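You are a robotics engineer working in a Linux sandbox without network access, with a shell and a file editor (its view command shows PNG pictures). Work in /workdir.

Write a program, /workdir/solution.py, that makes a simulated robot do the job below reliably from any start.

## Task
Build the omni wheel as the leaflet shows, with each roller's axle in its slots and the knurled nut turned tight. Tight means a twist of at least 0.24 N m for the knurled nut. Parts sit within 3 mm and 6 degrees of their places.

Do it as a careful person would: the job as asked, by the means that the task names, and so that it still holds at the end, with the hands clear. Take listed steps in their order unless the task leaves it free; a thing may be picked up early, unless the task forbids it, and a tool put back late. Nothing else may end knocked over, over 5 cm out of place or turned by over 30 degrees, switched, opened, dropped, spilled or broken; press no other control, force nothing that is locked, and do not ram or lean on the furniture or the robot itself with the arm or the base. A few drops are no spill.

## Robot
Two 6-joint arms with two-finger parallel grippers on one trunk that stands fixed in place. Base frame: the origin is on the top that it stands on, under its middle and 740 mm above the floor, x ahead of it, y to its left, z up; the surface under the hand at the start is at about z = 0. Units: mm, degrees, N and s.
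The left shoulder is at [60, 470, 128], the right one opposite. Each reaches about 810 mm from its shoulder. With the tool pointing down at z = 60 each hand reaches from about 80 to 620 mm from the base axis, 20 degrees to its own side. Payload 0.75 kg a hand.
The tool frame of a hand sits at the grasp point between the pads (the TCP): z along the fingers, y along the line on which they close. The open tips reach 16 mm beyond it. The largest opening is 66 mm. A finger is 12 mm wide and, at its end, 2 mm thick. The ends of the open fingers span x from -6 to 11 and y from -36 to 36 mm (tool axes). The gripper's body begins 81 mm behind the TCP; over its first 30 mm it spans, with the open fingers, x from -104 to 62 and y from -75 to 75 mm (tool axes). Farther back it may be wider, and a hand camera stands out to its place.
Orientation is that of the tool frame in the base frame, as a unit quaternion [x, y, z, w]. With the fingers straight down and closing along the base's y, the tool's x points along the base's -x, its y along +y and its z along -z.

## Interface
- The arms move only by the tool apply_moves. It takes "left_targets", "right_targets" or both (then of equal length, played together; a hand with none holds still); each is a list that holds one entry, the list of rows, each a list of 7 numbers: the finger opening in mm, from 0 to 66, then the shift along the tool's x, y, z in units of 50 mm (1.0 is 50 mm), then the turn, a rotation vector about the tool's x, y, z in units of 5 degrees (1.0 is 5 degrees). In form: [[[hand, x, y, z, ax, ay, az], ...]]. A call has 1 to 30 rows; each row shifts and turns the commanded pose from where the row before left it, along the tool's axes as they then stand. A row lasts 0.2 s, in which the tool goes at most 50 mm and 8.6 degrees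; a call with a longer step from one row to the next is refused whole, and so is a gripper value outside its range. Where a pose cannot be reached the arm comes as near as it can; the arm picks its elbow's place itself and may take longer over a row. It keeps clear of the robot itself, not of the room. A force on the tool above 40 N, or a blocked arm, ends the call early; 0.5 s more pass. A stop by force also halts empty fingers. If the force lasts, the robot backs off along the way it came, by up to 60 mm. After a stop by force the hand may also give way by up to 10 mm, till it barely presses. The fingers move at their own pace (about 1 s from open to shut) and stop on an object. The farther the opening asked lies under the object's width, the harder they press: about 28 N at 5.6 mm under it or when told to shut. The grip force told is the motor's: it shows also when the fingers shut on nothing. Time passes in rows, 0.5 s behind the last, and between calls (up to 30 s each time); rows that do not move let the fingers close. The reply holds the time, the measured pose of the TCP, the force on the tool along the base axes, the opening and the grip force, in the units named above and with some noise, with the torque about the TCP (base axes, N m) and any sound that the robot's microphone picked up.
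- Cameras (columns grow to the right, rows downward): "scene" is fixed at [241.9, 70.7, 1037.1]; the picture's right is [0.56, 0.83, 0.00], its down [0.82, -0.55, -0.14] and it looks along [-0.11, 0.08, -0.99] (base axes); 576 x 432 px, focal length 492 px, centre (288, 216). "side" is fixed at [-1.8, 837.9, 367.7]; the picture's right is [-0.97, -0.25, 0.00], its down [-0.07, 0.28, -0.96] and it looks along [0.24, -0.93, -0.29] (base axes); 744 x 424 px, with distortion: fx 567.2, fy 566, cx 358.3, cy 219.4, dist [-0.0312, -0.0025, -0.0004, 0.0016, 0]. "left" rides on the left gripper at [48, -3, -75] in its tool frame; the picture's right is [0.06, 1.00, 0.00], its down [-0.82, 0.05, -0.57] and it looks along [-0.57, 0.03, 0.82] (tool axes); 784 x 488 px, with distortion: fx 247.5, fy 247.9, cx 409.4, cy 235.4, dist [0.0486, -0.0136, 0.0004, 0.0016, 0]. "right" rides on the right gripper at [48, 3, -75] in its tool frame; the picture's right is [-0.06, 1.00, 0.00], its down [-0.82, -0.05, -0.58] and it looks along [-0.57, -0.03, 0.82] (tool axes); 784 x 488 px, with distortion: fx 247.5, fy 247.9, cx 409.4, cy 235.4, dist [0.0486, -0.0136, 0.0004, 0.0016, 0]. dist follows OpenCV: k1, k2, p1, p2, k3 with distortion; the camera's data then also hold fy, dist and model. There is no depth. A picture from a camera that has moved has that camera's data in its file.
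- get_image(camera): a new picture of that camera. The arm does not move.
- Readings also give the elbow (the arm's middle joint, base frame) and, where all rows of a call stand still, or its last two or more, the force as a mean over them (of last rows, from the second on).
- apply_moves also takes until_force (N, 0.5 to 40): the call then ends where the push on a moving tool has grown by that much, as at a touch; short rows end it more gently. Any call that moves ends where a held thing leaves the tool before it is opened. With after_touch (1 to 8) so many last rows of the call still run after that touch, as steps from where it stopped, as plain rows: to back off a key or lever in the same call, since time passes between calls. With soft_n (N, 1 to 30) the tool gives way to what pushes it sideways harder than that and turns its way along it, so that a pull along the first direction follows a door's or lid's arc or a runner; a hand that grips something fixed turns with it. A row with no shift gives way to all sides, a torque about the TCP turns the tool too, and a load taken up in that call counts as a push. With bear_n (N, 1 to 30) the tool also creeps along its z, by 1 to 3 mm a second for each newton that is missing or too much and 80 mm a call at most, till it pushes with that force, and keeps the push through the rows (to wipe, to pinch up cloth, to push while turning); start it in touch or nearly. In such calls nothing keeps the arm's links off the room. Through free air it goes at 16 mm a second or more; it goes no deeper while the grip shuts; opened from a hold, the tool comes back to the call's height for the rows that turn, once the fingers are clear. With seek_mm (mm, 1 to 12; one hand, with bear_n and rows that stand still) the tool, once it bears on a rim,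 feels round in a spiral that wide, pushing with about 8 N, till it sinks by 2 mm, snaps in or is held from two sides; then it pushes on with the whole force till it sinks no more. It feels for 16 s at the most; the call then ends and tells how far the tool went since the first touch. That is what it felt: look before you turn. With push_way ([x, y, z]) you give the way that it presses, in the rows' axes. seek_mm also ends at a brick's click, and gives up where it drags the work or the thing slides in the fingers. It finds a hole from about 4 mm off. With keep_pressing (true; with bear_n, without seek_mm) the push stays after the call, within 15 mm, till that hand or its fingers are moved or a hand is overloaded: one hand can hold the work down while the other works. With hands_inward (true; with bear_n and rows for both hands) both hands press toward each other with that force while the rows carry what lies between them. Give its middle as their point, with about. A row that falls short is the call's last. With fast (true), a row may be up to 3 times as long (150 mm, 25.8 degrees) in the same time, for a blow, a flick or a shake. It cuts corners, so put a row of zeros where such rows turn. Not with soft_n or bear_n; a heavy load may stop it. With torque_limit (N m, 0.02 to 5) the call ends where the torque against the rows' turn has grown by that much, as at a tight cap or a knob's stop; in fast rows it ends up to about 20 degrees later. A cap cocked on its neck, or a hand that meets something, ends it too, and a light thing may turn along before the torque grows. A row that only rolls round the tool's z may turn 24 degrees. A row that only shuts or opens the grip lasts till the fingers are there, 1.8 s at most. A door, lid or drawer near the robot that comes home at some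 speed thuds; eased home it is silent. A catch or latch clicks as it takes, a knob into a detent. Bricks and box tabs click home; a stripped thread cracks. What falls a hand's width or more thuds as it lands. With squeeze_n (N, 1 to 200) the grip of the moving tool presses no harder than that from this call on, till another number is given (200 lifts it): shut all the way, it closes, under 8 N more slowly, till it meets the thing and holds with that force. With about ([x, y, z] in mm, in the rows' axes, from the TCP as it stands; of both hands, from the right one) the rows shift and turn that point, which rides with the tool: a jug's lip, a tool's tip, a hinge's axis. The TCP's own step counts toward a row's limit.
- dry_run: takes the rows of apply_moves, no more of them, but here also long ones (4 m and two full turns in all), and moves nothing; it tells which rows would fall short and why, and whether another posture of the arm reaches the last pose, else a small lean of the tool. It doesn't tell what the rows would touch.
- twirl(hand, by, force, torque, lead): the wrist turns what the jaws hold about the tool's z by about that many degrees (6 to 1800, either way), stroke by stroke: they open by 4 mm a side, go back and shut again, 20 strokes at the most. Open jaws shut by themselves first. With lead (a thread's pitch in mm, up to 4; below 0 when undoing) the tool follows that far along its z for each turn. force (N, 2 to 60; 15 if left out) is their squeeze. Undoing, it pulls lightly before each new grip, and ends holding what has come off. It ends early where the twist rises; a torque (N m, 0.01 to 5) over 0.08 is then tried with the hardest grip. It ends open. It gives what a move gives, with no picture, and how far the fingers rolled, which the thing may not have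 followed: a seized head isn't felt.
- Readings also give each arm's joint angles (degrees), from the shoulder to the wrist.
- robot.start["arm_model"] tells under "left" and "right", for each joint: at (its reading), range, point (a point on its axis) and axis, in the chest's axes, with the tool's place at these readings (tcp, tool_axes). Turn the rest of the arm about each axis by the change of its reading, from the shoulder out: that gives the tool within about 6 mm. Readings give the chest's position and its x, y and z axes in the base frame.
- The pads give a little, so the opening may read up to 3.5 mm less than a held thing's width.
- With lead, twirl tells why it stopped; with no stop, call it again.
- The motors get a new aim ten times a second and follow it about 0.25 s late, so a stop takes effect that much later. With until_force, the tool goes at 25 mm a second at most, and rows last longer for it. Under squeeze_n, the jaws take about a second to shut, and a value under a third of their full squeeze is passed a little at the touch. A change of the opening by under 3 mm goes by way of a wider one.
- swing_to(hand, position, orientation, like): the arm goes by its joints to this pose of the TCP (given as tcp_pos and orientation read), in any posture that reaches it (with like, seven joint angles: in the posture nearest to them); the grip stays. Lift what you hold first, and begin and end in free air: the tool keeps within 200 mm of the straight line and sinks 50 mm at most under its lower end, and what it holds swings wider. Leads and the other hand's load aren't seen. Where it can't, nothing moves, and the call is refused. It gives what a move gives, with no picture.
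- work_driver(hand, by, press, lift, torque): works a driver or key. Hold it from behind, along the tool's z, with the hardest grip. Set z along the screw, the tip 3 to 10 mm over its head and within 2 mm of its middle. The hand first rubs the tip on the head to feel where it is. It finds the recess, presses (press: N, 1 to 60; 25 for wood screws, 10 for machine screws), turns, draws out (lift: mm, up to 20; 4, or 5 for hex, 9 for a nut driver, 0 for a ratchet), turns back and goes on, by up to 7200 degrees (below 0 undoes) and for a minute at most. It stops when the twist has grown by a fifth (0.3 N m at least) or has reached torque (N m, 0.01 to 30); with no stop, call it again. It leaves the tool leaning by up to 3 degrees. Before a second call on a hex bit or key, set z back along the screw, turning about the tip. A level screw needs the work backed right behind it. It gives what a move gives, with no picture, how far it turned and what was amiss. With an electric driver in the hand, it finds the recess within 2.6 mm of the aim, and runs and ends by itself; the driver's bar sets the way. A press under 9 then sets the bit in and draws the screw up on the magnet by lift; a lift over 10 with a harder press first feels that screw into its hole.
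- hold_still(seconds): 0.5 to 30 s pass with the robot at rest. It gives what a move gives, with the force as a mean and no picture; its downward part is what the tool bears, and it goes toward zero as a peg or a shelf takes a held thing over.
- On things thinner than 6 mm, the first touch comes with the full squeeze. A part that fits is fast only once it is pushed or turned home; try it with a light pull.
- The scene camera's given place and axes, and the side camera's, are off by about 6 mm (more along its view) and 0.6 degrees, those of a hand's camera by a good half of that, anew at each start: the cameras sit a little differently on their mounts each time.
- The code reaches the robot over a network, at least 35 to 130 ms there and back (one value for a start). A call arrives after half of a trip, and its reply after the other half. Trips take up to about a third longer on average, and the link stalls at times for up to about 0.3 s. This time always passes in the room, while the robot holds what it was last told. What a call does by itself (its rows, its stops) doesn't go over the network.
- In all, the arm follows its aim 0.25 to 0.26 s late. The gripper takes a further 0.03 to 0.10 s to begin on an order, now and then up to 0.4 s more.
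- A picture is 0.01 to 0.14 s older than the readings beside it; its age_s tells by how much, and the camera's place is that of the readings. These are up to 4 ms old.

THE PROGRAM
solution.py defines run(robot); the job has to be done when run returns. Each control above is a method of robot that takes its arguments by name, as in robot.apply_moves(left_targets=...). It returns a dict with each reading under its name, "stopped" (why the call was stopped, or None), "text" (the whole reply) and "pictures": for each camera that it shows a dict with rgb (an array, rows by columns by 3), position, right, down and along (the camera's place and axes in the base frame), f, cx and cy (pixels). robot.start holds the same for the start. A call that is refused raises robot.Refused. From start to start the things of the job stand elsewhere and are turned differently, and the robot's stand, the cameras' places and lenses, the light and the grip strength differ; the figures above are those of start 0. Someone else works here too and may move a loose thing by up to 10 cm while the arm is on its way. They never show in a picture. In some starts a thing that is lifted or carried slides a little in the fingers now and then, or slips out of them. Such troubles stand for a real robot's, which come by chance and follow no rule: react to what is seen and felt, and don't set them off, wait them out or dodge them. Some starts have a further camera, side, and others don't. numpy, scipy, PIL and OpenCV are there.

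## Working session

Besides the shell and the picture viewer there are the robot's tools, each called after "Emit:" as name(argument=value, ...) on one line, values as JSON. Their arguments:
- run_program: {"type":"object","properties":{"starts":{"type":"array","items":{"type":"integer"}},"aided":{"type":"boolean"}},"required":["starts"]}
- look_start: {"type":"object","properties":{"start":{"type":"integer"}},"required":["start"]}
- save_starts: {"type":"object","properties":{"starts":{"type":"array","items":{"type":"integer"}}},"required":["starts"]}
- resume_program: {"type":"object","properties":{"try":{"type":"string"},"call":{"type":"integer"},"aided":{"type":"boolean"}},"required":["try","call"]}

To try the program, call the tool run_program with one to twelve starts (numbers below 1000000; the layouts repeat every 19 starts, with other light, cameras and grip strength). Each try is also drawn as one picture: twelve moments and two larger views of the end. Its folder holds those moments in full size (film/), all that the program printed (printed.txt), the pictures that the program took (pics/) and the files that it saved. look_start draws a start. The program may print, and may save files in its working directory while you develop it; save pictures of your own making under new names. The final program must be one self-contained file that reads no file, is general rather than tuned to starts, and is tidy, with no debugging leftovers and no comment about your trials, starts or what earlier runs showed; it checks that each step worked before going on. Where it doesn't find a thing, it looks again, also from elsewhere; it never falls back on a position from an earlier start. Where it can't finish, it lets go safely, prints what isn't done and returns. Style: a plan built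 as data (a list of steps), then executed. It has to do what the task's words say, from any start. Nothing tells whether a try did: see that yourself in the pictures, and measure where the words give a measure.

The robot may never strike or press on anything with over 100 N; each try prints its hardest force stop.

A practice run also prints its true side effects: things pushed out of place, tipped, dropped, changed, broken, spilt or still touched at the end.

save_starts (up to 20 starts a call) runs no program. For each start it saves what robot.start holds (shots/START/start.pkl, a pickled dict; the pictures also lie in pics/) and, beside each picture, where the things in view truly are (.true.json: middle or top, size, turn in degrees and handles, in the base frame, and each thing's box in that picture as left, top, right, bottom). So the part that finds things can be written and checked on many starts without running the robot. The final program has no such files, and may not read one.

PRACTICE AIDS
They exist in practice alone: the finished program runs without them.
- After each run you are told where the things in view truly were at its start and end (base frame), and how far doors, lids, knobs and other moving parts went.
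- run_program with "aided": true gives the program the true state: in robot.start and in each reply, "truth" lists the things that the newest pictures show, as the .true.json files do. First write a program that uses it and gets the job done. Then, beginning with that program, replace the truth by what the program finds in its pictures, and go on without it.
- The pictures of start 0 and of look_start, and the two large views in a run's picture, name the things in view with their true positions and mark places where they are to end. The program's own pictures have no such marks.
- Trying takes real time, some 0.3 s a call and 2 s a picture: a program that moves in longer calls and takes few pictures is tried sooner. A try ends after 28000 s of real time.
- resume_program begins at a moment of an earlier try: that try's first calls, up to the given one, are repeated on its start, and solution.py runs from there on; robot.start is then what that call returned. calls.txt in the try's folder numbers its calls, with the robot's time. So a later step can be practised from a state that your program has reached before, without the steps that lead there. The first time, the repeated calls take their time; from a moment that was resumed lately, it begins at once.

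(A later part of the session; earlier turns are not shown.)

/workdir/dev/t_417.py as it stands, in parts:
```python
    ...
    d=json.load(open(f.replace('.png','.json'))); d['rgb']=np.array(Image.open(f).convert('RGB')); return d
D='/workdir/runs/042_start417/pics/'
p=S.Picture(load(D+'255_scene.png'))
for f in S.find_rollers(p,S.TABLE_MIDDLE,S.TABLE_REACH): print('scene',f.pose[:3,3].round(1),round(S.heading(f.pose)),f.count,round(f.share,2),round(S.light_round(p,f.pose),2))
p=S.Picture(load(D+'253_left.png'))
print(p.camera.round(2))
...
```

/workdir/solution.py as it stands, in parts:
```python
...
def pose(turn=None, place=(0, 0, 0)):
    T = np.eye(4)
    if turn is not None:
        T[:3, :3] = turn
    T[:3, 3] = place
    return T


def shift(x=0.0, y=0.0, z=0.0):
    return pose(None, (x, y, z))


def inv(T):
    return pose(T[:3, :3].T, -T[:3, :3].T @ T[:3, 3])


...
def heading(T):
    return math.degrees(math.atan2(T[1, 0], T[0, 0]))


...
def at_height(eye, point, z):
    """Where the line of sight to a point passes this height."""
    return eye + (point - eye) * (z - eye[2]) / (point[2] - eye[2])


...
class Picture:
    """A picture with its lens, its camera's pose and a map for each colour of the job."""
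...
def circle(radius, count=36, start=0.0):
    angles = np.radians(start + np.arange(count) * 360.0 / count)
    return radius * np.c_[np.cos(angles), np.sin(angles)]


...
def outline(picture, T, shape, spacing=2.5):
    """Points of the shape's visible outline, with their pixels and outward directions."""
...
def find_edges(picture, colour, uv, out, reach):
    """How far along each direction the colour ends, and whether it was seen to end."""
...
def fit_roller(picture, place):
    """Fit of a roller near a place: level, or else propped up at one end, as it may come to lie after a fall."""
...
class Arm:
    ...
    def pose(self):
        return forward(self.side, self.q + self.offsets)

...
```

View /workdir/v/t417.png

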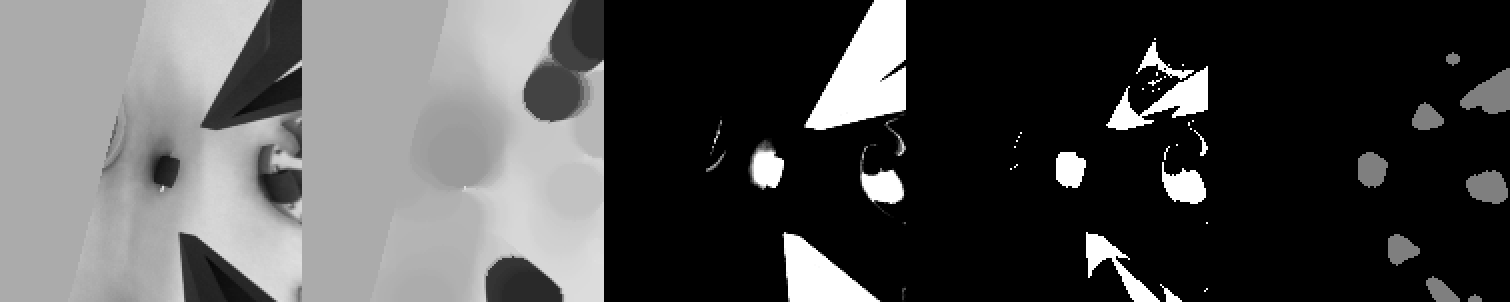

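```bash
cd /workdir; cat > dev/t_417b.py <<'E'
import sys,json,numpy as np,cv2
sys.path.insert(0,'/workdir')
from PIL import Image
import solution as S
def load(f):
    d=json.load(open(f.replace('.png','.json'))); d['rgb']=np.array(Image.open(f).convert('RGB')); return d
D='/workdir/runs/042_start417/pics/'
ims=[]
for dz in (0,-6,-12,6,12):
    p=S.Picture(load(D+'253_left.png')); eye=p.camera[:3,3].copy()
    pl=np.array([102,48,13.]); p.camera=S.shift(z=dz)@p.camera
    pl=S.at_height(p.camera[:3,3],pl+[0,0,dz],13)
    f=S.fit_roller(p,pl); print(dz,f.pose[:3,3].round(1),round(S.heading(f.pose)),f.count,round(f.share,2))
    pts,uv,out=S.outline(p,S.inv(p.camera)@f.pose,S.ROLLER)
    off,seen=S.find_edges(p,'black',uv,out,2)
    im=cv2.resize((255*(p.image/255)**0.6).astype(np.uint8)[105:185,355:455,::-1].copy(),None,fx=4,fy=4,interpolation=cv2.INTER_CUBIC)
    for u,o,s in zip(uv,off,seen): cv2.circle(im,tuple(((u-[355,105]+.5)*4).astype(int)),2,(0,255,0) if s and abs(o)<.9 else (0,255,255) if s else (0,0,255),-1)
    ims.append(im)
b=cv2.resize(np.clip(p.blackness[105:185,355:455]*60,0,255).astype(np.uint8),None,fx=4,fy=4); ims.append(cv2.cvtColor(b,cv2.COLOR_GRAY2BGR))
cv2.imwrite('/workdir/v/t417.png',np.vstack([np.hstack(ims[:3]),np.hstack(ims[3:])]))
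print(p.maps['light'][120:170:3,404].round(2)); print(p.maps['light'][145,365:445:3].round(2))
E
python3 dev/t_417b.py
```

```text
0 [103.7  47.1  15.1] 94 28 0.44
-6 [102.2  46.   15.9] 98 28 0.44
-12 [100.4  44.8  15.1] 93 30 0.45
6 [106.3  48.4  10.9] 90 22 0.37
12 [105.6  49.4  16.2] 87 22 0.38
[0.32 0.24 0.15 0.12 0.13 0.16 0.15 0.18 0.18 0.21 0.21 0.24 0.26 0.28
 0.29 0.71 0.77]
[0.68 0.63 0.56 0.51 0.43 0.17 0.16 0.16 0.18 0.19 0.19 0.19 0.19 0.19
 0.2  0.19 0.19 0.2  0.2  0.21 0.19 1.26 1.46 1.47 1.17 0.76 0.79]
```

View /workdir/v/t417.png

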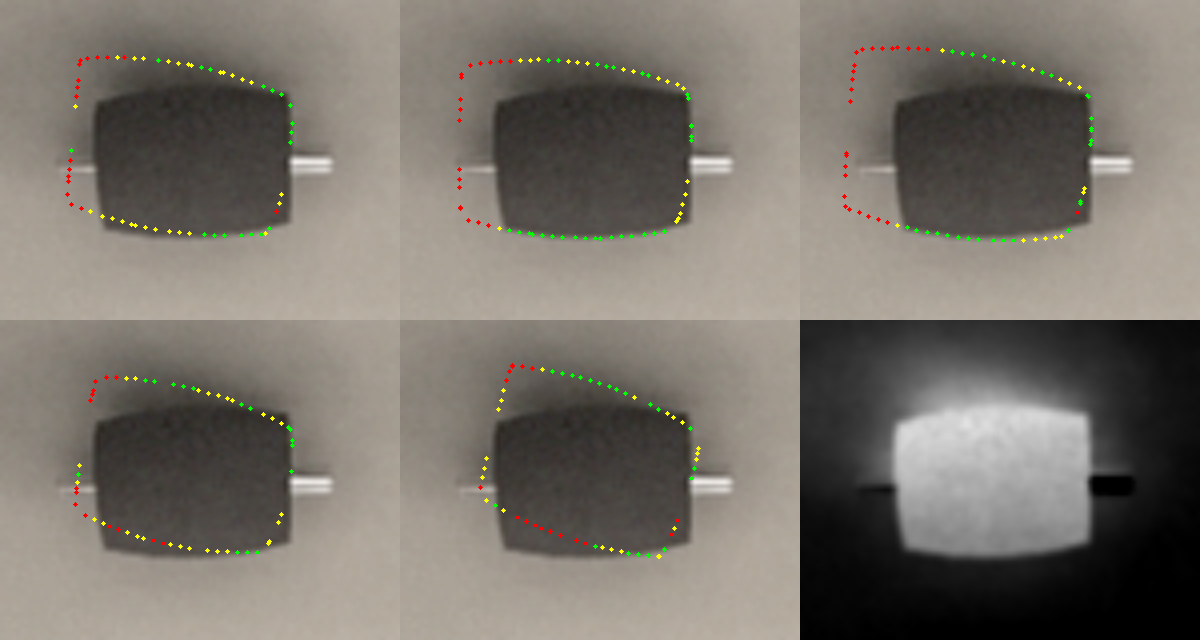

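Emit:
run_program(starts=[434,435,436,437,438,439,440,441,442,443,444,445], aided=false)

```text
start 434: the program ran to its end; ended at 752 s after 470 calls; force stops 0; side effects: none; picture: runs/044_start434/film.png
truly, at the start (base frame, mm): lower hub middle [285.0, 11.0, 23.0], turned -90.0 degrees; roller middle [169.0, 84.0, 12.0], turned -90.0 degrees; roller middle [107.0, 183.0, 12.0], turned -17.0 degrees; roller middle [396.0, 322.0, 12.0], turned 74.0 degrees; roller middle [189.0, 315.0, 12.0], turned 155.0 degrees; roller middle [449.0, 51.0, 12.0], turned 138.0 degrees; roller middle [307.0, 143.0, 12.0], turned -1.0 degrees; upper hub middle [337.0, -158.0, 10.0], turned -170.0 degrees; knurled nut middle [150.0, -277.0, 8.0], turned -152.0 degrees; roller holder middle [305.0, 230.0, 10.0], turned -90.0 degrees; leaflet middle [606.0, 47.0, 133.0], turned -92.0 degrees; parts bin middle [590.0, 500.0, 63.0], turned -90.0 degrees
truly, at the end (base frame, mm): lower hub middle [271.0, 12.0, 23.0], turned -104.0 degrees; roller middle [309.0, -24.0, 13.0], turned -134.0 degrees; roller middle [321.0, 27.0, 13.0], turned -74.0 degrees; roller middle [232.0, 48.0, 13.0], turned 46.0 degrees; roller middle [258.0, -39.0, 13.0], turned 166.0 degrees; roller middle [221.0, -3.0, 13.0], turned 107.0 degrees; roller middle [282.0, 63.0, 13.0], turned -14.0 degrees; upper hub middle [271.0, 12.0, 26.0], turned -104.0 degrees; knurled nut middle [271.0, 12.0, 43.0], turned 102.0 degrees; roller holder middle [305.0, 230.0, 10.0], turned -90.0 degrees; parts bin middle [590.0, 500.0, 63.0], turned -90.0 degrees; tape measure middle [640.0, -440.0, 33.0], turned -65.0 degrees
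The wheel is built and its nut is tight.

start 435: the program ran to its end; ended at 854 s after 616 calls; force stops 0; side effects: none; picture: runs/044_start435/film.png
truly, at the start (base frame, mm): lower hub middle [247.0, -18.0, 23.0], turned -84.0 degrees; roller middle [2.0, 122.0, 12.0], turned -146.0 degrees; roller middle [349.0, -84.0, 12.0], turned -84.0 degrees; roller middle [68.0, 119.0, 12.0], turned -7.0 degrees; roller middle [283.0, 346.0, 12.0], turned 61.0 degrees; roller middle [120.0, 70.0, 12.0], turned 164.0 degrees; roller middle [435.0, 270.0, 12.0], turned -158.0 degrees; upper hub middle [214.0, -245.0, 10.0], turned -8.0 degrees; knurled nut middle [384.0, -263.0, 8.0], turned 35.0 degrees; roller holder middle [255.0, 180.0, 10.0], turned -90.0 degrees; leaflet middle [532.0, -10.0, 133.0], turned -89.0 degrees; parts bin middle [540.0, 450.0, 63.0], turned -90.0 degrees
truly, at the end (base frame, mm): lower hub middle [244.0, -28.0, 23.0], turned -138.0 degrees; roller middle [294.0, -44.0, 13.0], turned 72.0 degrees; roller middle [205.0, -62.0, 13.0], turned 133.0 degrees; roller middle [283.0, 7.0, 13.0], turned -48.0 degrees; roller middle [233.0, 23.0, 13.0], turned -168.0 degrees; roller middle [194.0, -11.0, 13.0], turned -108.0 degrees; roller middle [255.0, -79.0, 13.0], turned -168.0 degrees; upper hub middle [244.0, -28.0, 26.0], turned 41.0 degrees; knurled nut middle [244.0, -28.0, 43.0], turned -99.0 degrees; parts bin middle [540.0, 450.0, 63.0], turned -90.0 degrees; roller holder middle [255.0, 180.0, 10.0], turned -90.0 degrees; tape measure middle [590.0, -490.0, 33.0], turned -65.0 degrees
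The wheel is built and its nut is tight.

start 436: the program ran to its end; ended at 945 s after 630 calls; force stops 0; side effects: none; picture: runs/044_start436/film.png
truly, at the start (base frame, mm): lower hub middle [260.0, 36.0, 23.0], turned -21.0 degrees; roller middle [389.0, 90.0, 12.0], turned 82.0 degrees; roller middle [103.0, 198.0, 12.0], turned -25.0 degrees; roller middle [338.0, 360.0, 12.0], turned 119.0 degrees; roller middle [269.0, 363.0, 12.0], turned 158.0 degrees; roller middle [95.0, 43.0, 12.0], turned 105.0 degrees; roller middle [402.0, 202.0, 12.0], turned -97.0 degrees; upper hub middle [316.0, -171.0, 10.0], turned 42.0 degrees; knurled nut middle [165.0, -254.0, 8.0], turned 0.0 degrees; tape measure middle [640.0, -440.0, 33.0], turned -65.0 degrees; roller holder middle [305.0, 230.0, 10.0], turned -90.0 degrees
truly, at the end (base frame, mm): lower hub middle [256.0, 31.0, 23.0], turned -81.0 degrees; roller middle [305.0, 13.0, 13.0], turned 69.0 degrees; roller middle [264.0, -20.0, 13.0], turned -172.0 degrees; roller middle [215.0, 0.0, 13.0], turned 129.0 degrees; roller middle [248.0, 83.0, 13.0], turned 9.0 degrees; roller middle [208.0, 50.0, 13.0], turned 69.0 degrees; roller middle [297.0, 64.0, 13.0], turned -51.0 degrees; upper hub middle [256.0, 31.0, 26.0], turned -82.0 degrees; knurled nut middle [256.0, 31.0, 43.0], turned 9.0 degrees; roller holder middle [305.0, 230.0, 10.0], turned -90.0 degrees; parts bin middle [590.0, 500.0, 63.0], turned -90.0 degrees; tape measure middle [640.0, -440.0, 33.0], turned -65.0 degrees
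The wheel is built and its nut is tight.

start 437: the program ran to its end; ended at 849 s after 529 calls; force stops 0; side effects: none; picture: runs/044_start437/film.png
truly, at the start (base frame, mm): lower hub middle [173.0, -14.0, 23.0], turned 20.0 degrees; roller middle [246.0, 99.0, 12.0], turned 168.0 degrees; roller middle [333.0, 134.0, 12.0], turned -76.0 degrees; roller middle [58.0, 248.0, 12.0], turned -45.0 degrees; roller middle [200.0, 345.0, 12.0], turned 179.0 degrees; roller middle [18.0, 170.0, 12.0], turned 122.0 degrees; roller middle [381.0, 285.0, 12.0], turned -131.0 degrees; upper hub middle [257.0, -190.0, 10.0], turned -1.0 degrees; knurled nut middle [184.0, -312.0, 8.0], turned 109.0 degrees; leaflet middle [477.0, -19.0, 133.0], turned -95.0 degrees; parts bin middle [490.0, 500.0, 63.0], turned -90.0 degrees; roller holder middle [205.0, 230.0, 10.0], turned -90.0 degrees
truly, at the end (base frame, mm): lower hub middle [169.0, -14.0, 23.0], turned 13.0 degrees; roller middle [184.0, 37.0, 13.0], turned 163.0 degrees; roller middle [220.0, -1.0, 13.0], turned -77.0 degrees; roller middle [118.0, -26.0, 13.0], turned 103.0 degrees; roller middle [153.0, -64.0, 13.0], turned 163.0 degrees; roller middle [204.0, -52.0, 13.0], turned -137.0 degrees; roller middle [133.0, 25.0, 13.0], turned 43.0 degrees; upper hub middle [168.0, -13.0, 26.0], turned 73.0 degrees; knurled nut middle [169.0, -14.0, 43.0], turned 61.0 degrees; parts bin middle [490.0, 500.0, 63.0], turned -90.0 degrees; tape measure middle [540.0, -440.0, 33.0], turned -65.0 degrees; roller holder middle [205.0, 230.0, 10.0], turned -90.0 degrees
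Setback (lay roller 2 in its slots): the roller is not where it was
The wheel is built and its nut is tight.

start 438: the program ran to its end; ended at 737 s after 481 calls; force stops 0; side effects: none; picture: runs/044_start438/film.png
truly, at the start (base frame, mm): lower hub middle [203.0, -40.0, 23.0], turned -103.0 degrees; roller middle [91.0, -19.0, 12.0], turned -121.0 degrees; roller middle [281.0, 262.0, 19.0], turned 75.0 degrees; roller middle [216.0, 101.0, 12.0], turned 55.0 degrees; roller middle [397.0, 234.0, 12.0], turned 166.0 degrees; roller middle [98.0, 221.0, 12.0], turned 19.0 degrees; roller middle [384.0, 286.0, 12.0], turned 176.0 degrees; upper hub middle [138.0, -259.0, 10.0], turned 74.0 degrees; knurled nut middle [259.0, -351.0, 8.0], turned 108.0 degrees; leaflet middle [491.0, -48.0, 133.0], turned -91.0 degrees; roller holder middle [255.0, 230.0, 10.0], turned -90.0 degrees; parts bin middle [540.0, 500.0, 63.0], turned -90.0 degrees
truly, at the end (base frame, mm): lower hub middle [199.0, -66.0, 23.0], turned -130.0 degrees; roller middle [165.0, -107.0, 13.0], turned 141.0 degrees; roller middle [147.0, -58.0, 13.0], turned 81.0 degrees; roller middle [232.0, -26.0, 13.0], turned 141.0 degrees; roller middle [180.0, -18.0, 13.0], turned -159.0 degrees; roller middle [250.0, -75.0, 13.0], turned -100.0 degrees; roller middle [217.0, -115.0, 13.0], turned 21.0 degrees; upper hub middle [198.0, -66.0, 26.0], turned -9.0 degrees; knurled nut middle [199.0, -66.0, 43.0], turned 176.0 degrees; roller holder middle [257.0, 233.0, 10.0], turned -93.0 degrees; parts bin middle [540.0, 500.0, 63.0], turned -90.0 degrees; tape measure middle [590.0, -440.0, 33.0], turned -65.0 degrees
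The wheel is built and its nut is tight.

start 439: the program ran to its end; ended at 856 s after 537 calls; force stops 0; side effects: none; picture: runs/044_start439/film.png
truly, at the start (base frame, mm): lower hub middle [347.0, -62.0, 23.0], turned 108.0 degrees; roller middle [446.0, 269.0, 12.0], turned 28.0 degrees; roller middle [306.0, 107.0, 12.0], turned -14.0 degrees; roller middle [130.0, 34.0, 12.0], turned 57.0 degrees; roller middle [154.0, 261.0, 12.0], turned -12.0 degrees; roller middle [228.0, -30.0, 12.0], turned 167.0 degrees; roller middle [433.0, 109.0, 12.0], turned -15.0 degrees; upper hub middle [82.0, -176.0, 10.0], turned 75.0 degrees; knurled nut middle [347.0, -226.0, 8.0], turned -155.0 degrees; roller holder middle [305.0, 230.0, 10.0], turned -90.0 degrees; leaflet middle [580.0, -25.0, 133.0], turned -87.0 degrees; parts bin middle [590.0, 500.0, 63.0], turned -90.0 degrees
truly, at the end (base frame, mm): lower hub middle [346.0, -66.0, 23.0], turned 89.0 degrees; roller middle [301.0, -40.0, 13.0], turned 60.0 degrees; roller middle [347.0, -15.0, 13.0], turned 0.0 degrees; roller middle [391.0, -93.0, 13.0], turned 59.0 degrees; roller middle [300.0, -92.0, 13.0], turned 119.0 degrees; roller middle [346.0, -119.0, 13.0], turned 180.0 degrees; roller middle [391.0, -41.0, 13.0], turned 120.0 degrees; upper hub middle [346.0, -66.0, 26.0], turned 149.0 degrees; knurled nut middle [346.0, -66.0, 43.0], turned -179.0 degrees; roller holder middle [305.0, 230.0, 10.0], turned -90.0 degrees; parts bin middle [590.0, 500.0, 63.0], turned -90.0 degrees; tape measure middle [640.0, -440.0, 33.0], turned -65.0 degrees
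Setback (lay roller 2 in its slots): the fingers did not close on the roller
Setback (start the nut): stopped in row 3 (right hand): the held thing left the tool; the commanded pose is now the measured one
The wheel is built and its nut is tight.

start 440: the program ran to its end; ended at 979 s after 687 calls; force stops 0; side effects: none; picture: runs/044_start440/film.png
truly, at the start (base frame, mm): lower hub middle [150.0, 16.0, 23.0], turned -85.0 degrees; roller middle [99.0, 146.0, 12.0], turned -163.0 degrees; roller middle [18.0, 307.0, 12.0], turned -164.0 degrees; roller middle [-51.0, 155.0, 12.0], turned 124.0 degrees; roller middle [253.0, 66.0, 12.0], turned -75.0 degrees; roller middle [266.0, 215.0, 12.0], turned 15.0 degrees; roller middle [240.0, 334.0, 12.0], turned -118.0 degrees; upper hub middle [190.0, -189.0, 10.0], turned -36.0 degrees; knurled nut middle [16.0, -125.0, 8.0], turned -103.0 degrees; leaflet middle [430.0, 2.0, 133.0], turned -88.0 degrees; parts bin middle [440.0, 500.0, 63.0], turned -90.0 degrees; roller holder middle [155.0, 230.0, 10.0], turned -90.0 degrees
truly, at the end (base frame, mm): lower hub middle [148.0, 35.0, 23.0], turned 166.0 degrees; roller middle [112.0, -3.0, 13.0], turned 137.0 degrees; roller middle [97.0, 47.0, 13.0], turned -104.0 degrees; roller middle [184.0, 73.0, 13.0], turned 136.0 degrees; roller middle [199.0, 23.0, 13.0], turned -104.0 degrees; roller middle [163.0, -15.0, 13.0], turned 16.0 degrees; roller middle [133.0, 85.0, 13.0], turned 16.0 degrees; upper hub middle [148.0, 35.0, 26.0], turned -74.0 degrees; knurled nut middle [148.0, 35.0, 43.0], turned 7.0 degrees; parts bin middle [440.0, 500.0, 63.0], turned -90.0 degrees; tape measure middle [490.0, -440.0, 33.0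], turned -65.0 degrees; roller holder middle [155.0, 230.0, 10.0], turned -90.0 degrees
Setback (lay roller 4 in its slots): the fingers did not close on the roller
The wheel is built and its nut is tight.

start 441: the program ran to its end; ended at 778 s after 477 calls; force stops 0; side effects: none; picture: runs/044_start441/film.png
truly, at the start (base frame, mm): lower hub middle [323.0, 8.0, 23.0], turned 22.0 degrees; roller middle [93.0, 150.0, 12.0], turned 86.0 degrees; roller middle [336.0, 121.0, 12.0], turned -11.0 degrees; roller middle [191.0, 48.0, 12.0], turned 12.0 degrees; roller middle [345.0, 355.0, 12.0], turned 32.0 degrees; roller middle [203.0, 359.0, 12.0], turned -53.0 degrees; roller middle [424.0, 210.0, 12.0], turned -71.0 degrees; upper hub middle [311.0, -191.0, 10.0], turned -37.0 degrees; knurled nut middle [313.0, -312.0, 8.0], turned 82.0 degrees; roller holder middle [305.0, 230.0, 10.0], turned -90.0 degrees; leaflet middle [587.0, 17.0, 133.0], turned -85.0 degrees; parts bin middle [590.0, 500.0, 63.0], turned -90.0 degrees
truly, at the end (base frame, mm): lower hub middle [318.0, 16.0, 23.0], turned 5.0 degrees; roller middle [370.0, 21.0, 13.0], turned 95.0 degrees; roller middle [340.0, 63.0, 13.0], turned -25.0 degrees; roller middle [266.0, 12.0, 13.0], turned 95.0 degrees; roller middle [288.0, 59.0, 13.0], turned -145.0 degrees; roller middle [296.0, -31.0, 13.0], turned 155.0 degrees; roller middle [347.0, -27.0, 13.0], turned -145.0 degrees; upper hub middle [318.0, 16.0, 26.0], turned 65.0 degrees; knurled nut middle [318.0, 16.0, 43.0], turned -23.0 degrees; roller holder middle [305.0, 230.0, 10.0], turned -90.0 degrees; parts bin middle [590.0, 500.0, 63.0], turned -90.0 degrees; tape measure middle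 [640.0, -440.0, 33.0], turned -65.0 degrees
The wheel is built and its nut is tight.

start 442: the program ran to its end; ended at 935 s after 607 calls; force stops 0; side effects: none; picture: runs/044_start442/film.png
truly, at the start (base frame, mm): lower hub middle [266.0, -76.0, 23.0], turned -110.0 degrees; roller middle [95.0, -93.0, 12.0], turned -102.0 degrees; roller middle [375.0, 11.0, 12.0], turned -82.0 degrees; roller middle [108.0, 141.0, 12.0], turned -29.0 degrees; roller middle [360.0, -287.0, 12.0], turned 176.0 degrees; roller middle [401.0, 263.0, 12.0], turned 57.0 degrees; roller middle [332.0, 238.0, 12.0], turned -156.0 degrees; upper hub middle [210.0, -348.0, 10.0], turned -13.0 degrees; knurled nut middle [388.0, -88.0, 8.0], turned -138.0 degrees; roller holder middle [305.0, 130.0, 10.0], turned -90.0 degrees; leaflet middle [569.0, -66.0, 133.0], turned -94.0 degrees
truly, at the end (base frame, mm): lower hub middle [248.0, -115.0, 23.0], turned 171.0 degrees; roller middle [197.0, -108.0, 13.0], turned 81.0 degrees; roller middle [300.0, -123.0, 13.0], turned -99.0 degrees; roller middle [230.0, -66.0, 13.0], turned 21.0 degrees; roller middle [216.0, -156.0, 13.0], turned 141.0 degrees; roller middle [268.0, -164.0, 13.0], turned 21.0 degrees; roller middle [281.0, -75.0, 13.0], turned -39.0 degrees; upper hub middle [248.0, -115.0, 26.0], turned -129.0 degrees; knurled nut middle [248.0, -115.0, 43.0], turned -153.0 degrees; parts bin middle [590.0, 400.0, 63.0], turned -90.0 degrees; roller holder middle [305.0, 130.0, 10.0], turned -90.0 degrees; tape measure middle [640.0, -540.0, 33.0], turned -65.0 degrees
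Setback (lay roller 3 in its slots): the fingers did not close on the roller
The wheel is built and its nut is tight.

start 443: the program ran to its end; ended at 695 s after 437 calls; force stops 0; side effects: none; picture: runs/044_start443/film.png
truly, at the start (base frame, mm): lower hub middle [209.0, 72.0, 23.0], turned -5.0 degrees; roller middle [65.0, 237.0, 12.0], turned -176.0 degrees; roller middle [296.0, 183.0, 12.0], turned 156.0 degrees; roller middle [229.0, 392.0, 11.0], turned 151.0 degrees; roller middle [88.0, 153.0, 12.0], turned -30.0 degrees; roller middle [371.0, 217.0, 12.0], turned 130.0 degrees; roller middle [431.0, 243.0, 12.0], turned -101.0 degrees; upper hub middle [213.0, -140.0, 10.0], turned -61.0 degrees; knurled nut middle [287.0, -357.0, 8.0], turned 1.0 degrees; leaflet middle [525.0, -48.0, 133.0], turned -80.0 degrees; roller holder middle [255.0, 280.0, 10.0], turned -90.0 degrees; parts bin middle [540.0, 550.0, 63.0], turned -90.0 degrees; tape measure middle [590.0, -390.0, 33.0], turned -65.0 degrees
truly, at the end (base frame, mm): lower hub middle [194.0, 78.0, 23.0], turned -69.0 degrees; roller middle [213.0, 29.0, 13.0], turned -159.0 degrees; roller middle [246.0, 70.0, 13.0], turned 81.0 degrees; roller middle [162.0, 37.0, 13.0], turned -39.0 degrees; roller middle [227.0, 118.0, 13.0], turned 142.0 degrees; roller middle [142.0, 86.0, 13.0], turned -98.0 degrees; roller middle [175.0, 126.0, 13.0], turned 21.0 degrees; upper hub middle [194.0, 78.0, 26.0], turned 171.0 degrees; knurled nut middle [194.0, 78.0, 43.0], turned 26.0 degrees; roller holder middle [255.0, 280.0, 10.0], turned -90.0 degrees; parts bin middle [540.0, 550.0, 63.0], turned -90.0 degrees; tape measure middle [590.0, -390.0,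 33.0], turned -65.0 degrees
The wheel is built and its nut is tight.

start 444: the program ran to its end; ended at 698 s after 450 calls; force stops 0; side effects: none; picture: runs/044_start444/film.png
truly, at the start (base frame, mm): lower hub middle [334.0, 14.0, 23.0], turned -90.0 degrees; roller middle [421.0, 121.0, 12.0], turned 95.0 degrees; roller middle [161.0, 31.0, 12.0], turned -75.0 degrees; roller middle [444.0, 264.0, 12.0], turned -62.0 degrees; roller middle [104.0, 210.0, 12.0], turned -49.0 degrees; roller middle [232.0, 36.0, 12.0], turned 55.0 degrees; roller middle [311.0, 372.0, 12.0], turned 151.0 degrees; upper hub middle [381.0, -200.0, 10.0], turned -175.0 degrees; knurled nut middle [224.0, -337.0, 8.0], turned -48.0 degrees; leaflet middle [582.0, -14.0, 133.0], turned -90.0 degrees; roller holder middle [305.0, 230.0, 10.0], turned -90.0 degrees
truly, at the end (base frame, mm): lower hub middle [325.0, 36.0, 23.0], turned 168.0 degrees; roller middle [376.0, 25.0, 13.0], turned 78.0 degrees; roller middle [273.0, 46.0, 13.0], turned 78.0 degrees; roller middle [341.0, -14.0, 13.0], turned -162.0 degrees; roller middle [360.0, 74.0, 13.0], turned 138.0 degrees; roller middle [290.0, -4.0, 13.0], turned -42.0 degrees; roller middle [309.0, 85.0, 13.0], turned 18.0 degrees; upper hub middle [325.0, 36.0, 26.0], turned -12.0 degrees; knurled nut middle [325.0, 36.0, 43.0], turned -65.0 degrees; roller holder middle [305.0, 230.0, 10.0], turned -90.0 degrees; parts bin middle [590.0, 500.0, 63.0], turned -90.0 degrees; tape measure middle [640.0, -440.0, 33.0], turned -65.0 degrees
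The wheel is built and its nut is tight.

start 445: the program ran to its end; ended at 777 s after 567 calls; force stops 0; side effects: none; picture: runs/044_start445/film.png
truly, at the start (base frame, mm): lower hub middle [243.0, -57.0, 23.0], turned 2.0 degrees; roller middle [80.0, -20.0, 12.0], turned -94.0 degrees; roller middle [356.0, 270.0, 12.0], turned -165.0 degrees; roller middle [227.0, 263.0, 12.0], turned -81.0 degrees; roller middle [313.0, 199.0, 12.0], turned 46.0 degrees; roller middle [44.0, 226.0, 19.0], turned -121.0 degrees; roller middle [214.0, 174.0, 12.0], turned -43.0 degrees; upper hub middle [240.0, -260.0, 10.0], turned 63.0 degrees; knurled nut middle [108.0, -346.0, 8.0], turned 128.0 degrees; leaflet middle [463.0, -65.0, 133.0], turned -88.0 degrees; roller holder middle [91.0, 197.0, 10.0], turned -86.0 degrees; parts bin middle [490.0, 450.0, 63.0], turned -90.0 degrees
truly, at the end (base frame, mm): lower hub middle [245.0, -63.0, 23.0], turned -5.0 degrees; roller middle [216.0, -106.0, 13.0], turned -34.0 degrees; roller middle [296.0, -68.0, 13.0], turned -95.0 degrees; roller middle [193.0, -59.0, 13.0], turned -95.0 degrees; roller middle [223.0, -16.0, 13.0], turned -154.0 degrees; roller middle [268.0, -110.0, 13.0], turned -154.0 degrees; roller middle [275.0, -20.0, 13.0], turned -34.0 degrees; upper hub middle [245.0, -63.0, 26.0], turned 175.0 degrees; knurled nut middle [245.0, -63.0, 43.0], turned 75.0 degrees; parts bin middle [490.0, 450.0, 63.0], turned -90.0 degrees; tape measure middle [540.0, -490.0, 33.0], turned -65.0 degrees; roller holder middle [65.0, 197.0, 10.0], turned -87.0 degrees
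The wheel is built and its nut is tight.
```

```bash
cd /workdir; cat > dev/t_end.py <<'E'
import numpy as np
R={434:[(271,12,-104),(309,-24,-134),(321,27,-74),(232,48,46),(258,-39,166),(221,-3,107),(282,63,-14),(271,12,-104),(271,12)],
435:[(244,-28,-138),(294,-44,72),(205,-62,133),(283,7,-48),(233,23,-168),(194,-11,-108),(255,-79,-168),(244,-28,41),(244,-28)],
436:[(256,31,-81),(305,13,69),(264,-20,-172),(215,0,129),(248,83,9),(208,50,69),(297,64,-51),(256,31,-82),(256,31)],
437:[(169,-14,13),(184,37,163),(220,-1,-77),(118,-26,103),(153,-64,163),(204,-52,-137),(133,25,43),(168,-13,73),(169,-14)],
438:[(199,-66,-130),(165,-107,141),(147,-58,81),(232,-26,141),(180,-18,-159),(250,-75,-100),(217,-115,21),(198,-66,-9),(199,-66)],
439:[(346,-66,89),(301,-40,60),(347,-15,0),(391,-93,59),(300,-92,119),(346,-119,180),(391,-41,120),(346,-66,149),(346,-66)],
440:[(148,35,166),(112,-3,137),(97,47,-104),(184,73,136),(199,23,-104),(163,-15,16),(133,85,16),(148,35,-74),(148,35)],
441:[(318,16,5),(370,21,95),(340,63,-25),(266,12,95),(288,59,-145),(296,-31,155),(347,-27,-145),(318,16,65),(318,16)],
442:[(248,-115,171),(197,-108,81),(300,-123,-99),(230,-66,21),(216,-156,141),(268,-164,21),(281,-75,-39),(248,-115,-129),(248,-115)],
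443:[(194,78,-69),(213,29,-159),(246,70,81),(162,37,-39),(227,118,142),(142,86,-98),(175,126,21),(194,78,171),(194,78)],
444:[(325,36,168),(376,25,78),(273,46,78),(341,-14,-162),(360,74,138),(290,-4,-42),(309,85,18),(325,36,-12),(325,36)],
445:[(245,-63,-5),(216,-106,-34),(296,-68,-95),(193,-59,-95),(223,-16,-154),(268,-110,-154),(275,-20,-34),(245,-63,175),(245,-63)]}
w=lambda a,p:(a+p/2)%p-p/2
for s,v in R.items():
    h=np.array(v[0],float); d=[];a=[];ks=set()
    for r in v[1:7]:
        k=round((np.degrees(np.arctan2(r[1]-h[1],r[0]-h[0]))-h[2])/60); ks.add(k%6); t=h[2]+60*k
        d.append(np.hypot(r[0]-h[0]-52*np.cos(np.radians(t)),r[1]-h[1]-52*np.sin(np.radians(t)))); a.append(abs(w(r[2]-t-90,180)))
    print(s,len(ks),'roller mm %.1f deg %.0f'%(max(d),max(a)),'upper mm %.1f deg %.0f'%(np.hypot(*(np.array(v[7][:2])-h[:2])),abs(w(v[7][2]-h[2],60))),'nut mm %.1f'%np.hypot(*(np.array(v[8])-h[:2])))
E
python3 dev/t_end.py; ls runs/044_start445/pics | grep png | awk -F_ '$1>40 && $1<330' | tr '\n' ' '
```

```text
434 6 roller mm 1.7 deg 1 upper mm 0.0 deg 0 nut mm 0.0
435 6 roller mm 1.1 deg 1 upper mm 0.0 deg 1 nut mm 0.0
436 6 roller mm 1.8 deg 1 upper mm 0.0 deg 1 nut mm 0.0
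437 6 roller mm 1.3 deg 0 upper mm 1.4 deg 0 nut mm 0.0
438 6 roller mm 1.5 deg 1 upper mm 1.0 deg 1 nut mm 0.0
439 6 roller mm 1.4 deg 1 upper mm 0.0 deg 0 nut mm 0.0
440 6 roller mm 0.8 deg 1 upper mm 0.0 deg 0 nut mm 0.0
441 6 roller mm 0.9 deg 0 upper mm 0.0 deg 0 nut mm 0.0
442 6 roller mm 1.4 deg 0 upper mm 0.0 deg 0 nut mm 0.0
443 6 roller mm 0.9 deg 1 upper mm 0.0 deg 0 nut mm 0.0
444 6 roller mm 1.4 deg 0 upper mm 0.0 deg 0 nut mm 0.0
445 6 roller mm 1.0 deg 1 upper mm 0.0 deg 0 nut mm 0.0
043_right.png 045_right.png 048_right.png 050_right.png 053_right.png 055_right.png 058_scene.png 061_right.png 078_left.png 092_left.png 094_left.png 096_left.png 109_left.png 124_left.png 138_left.png 141_left.png 144_left.png 156_left.png 164_left.png 177_left.png 179_left.png 181_left.png 193_left.png 201_left.png 204_left.png 217_left.png 219_left.png 231_right.png 244_right.png 246_right.png 248_right.png 260_right.png 284_right.png 301_right.png 304_right.png 318_right.png 
```

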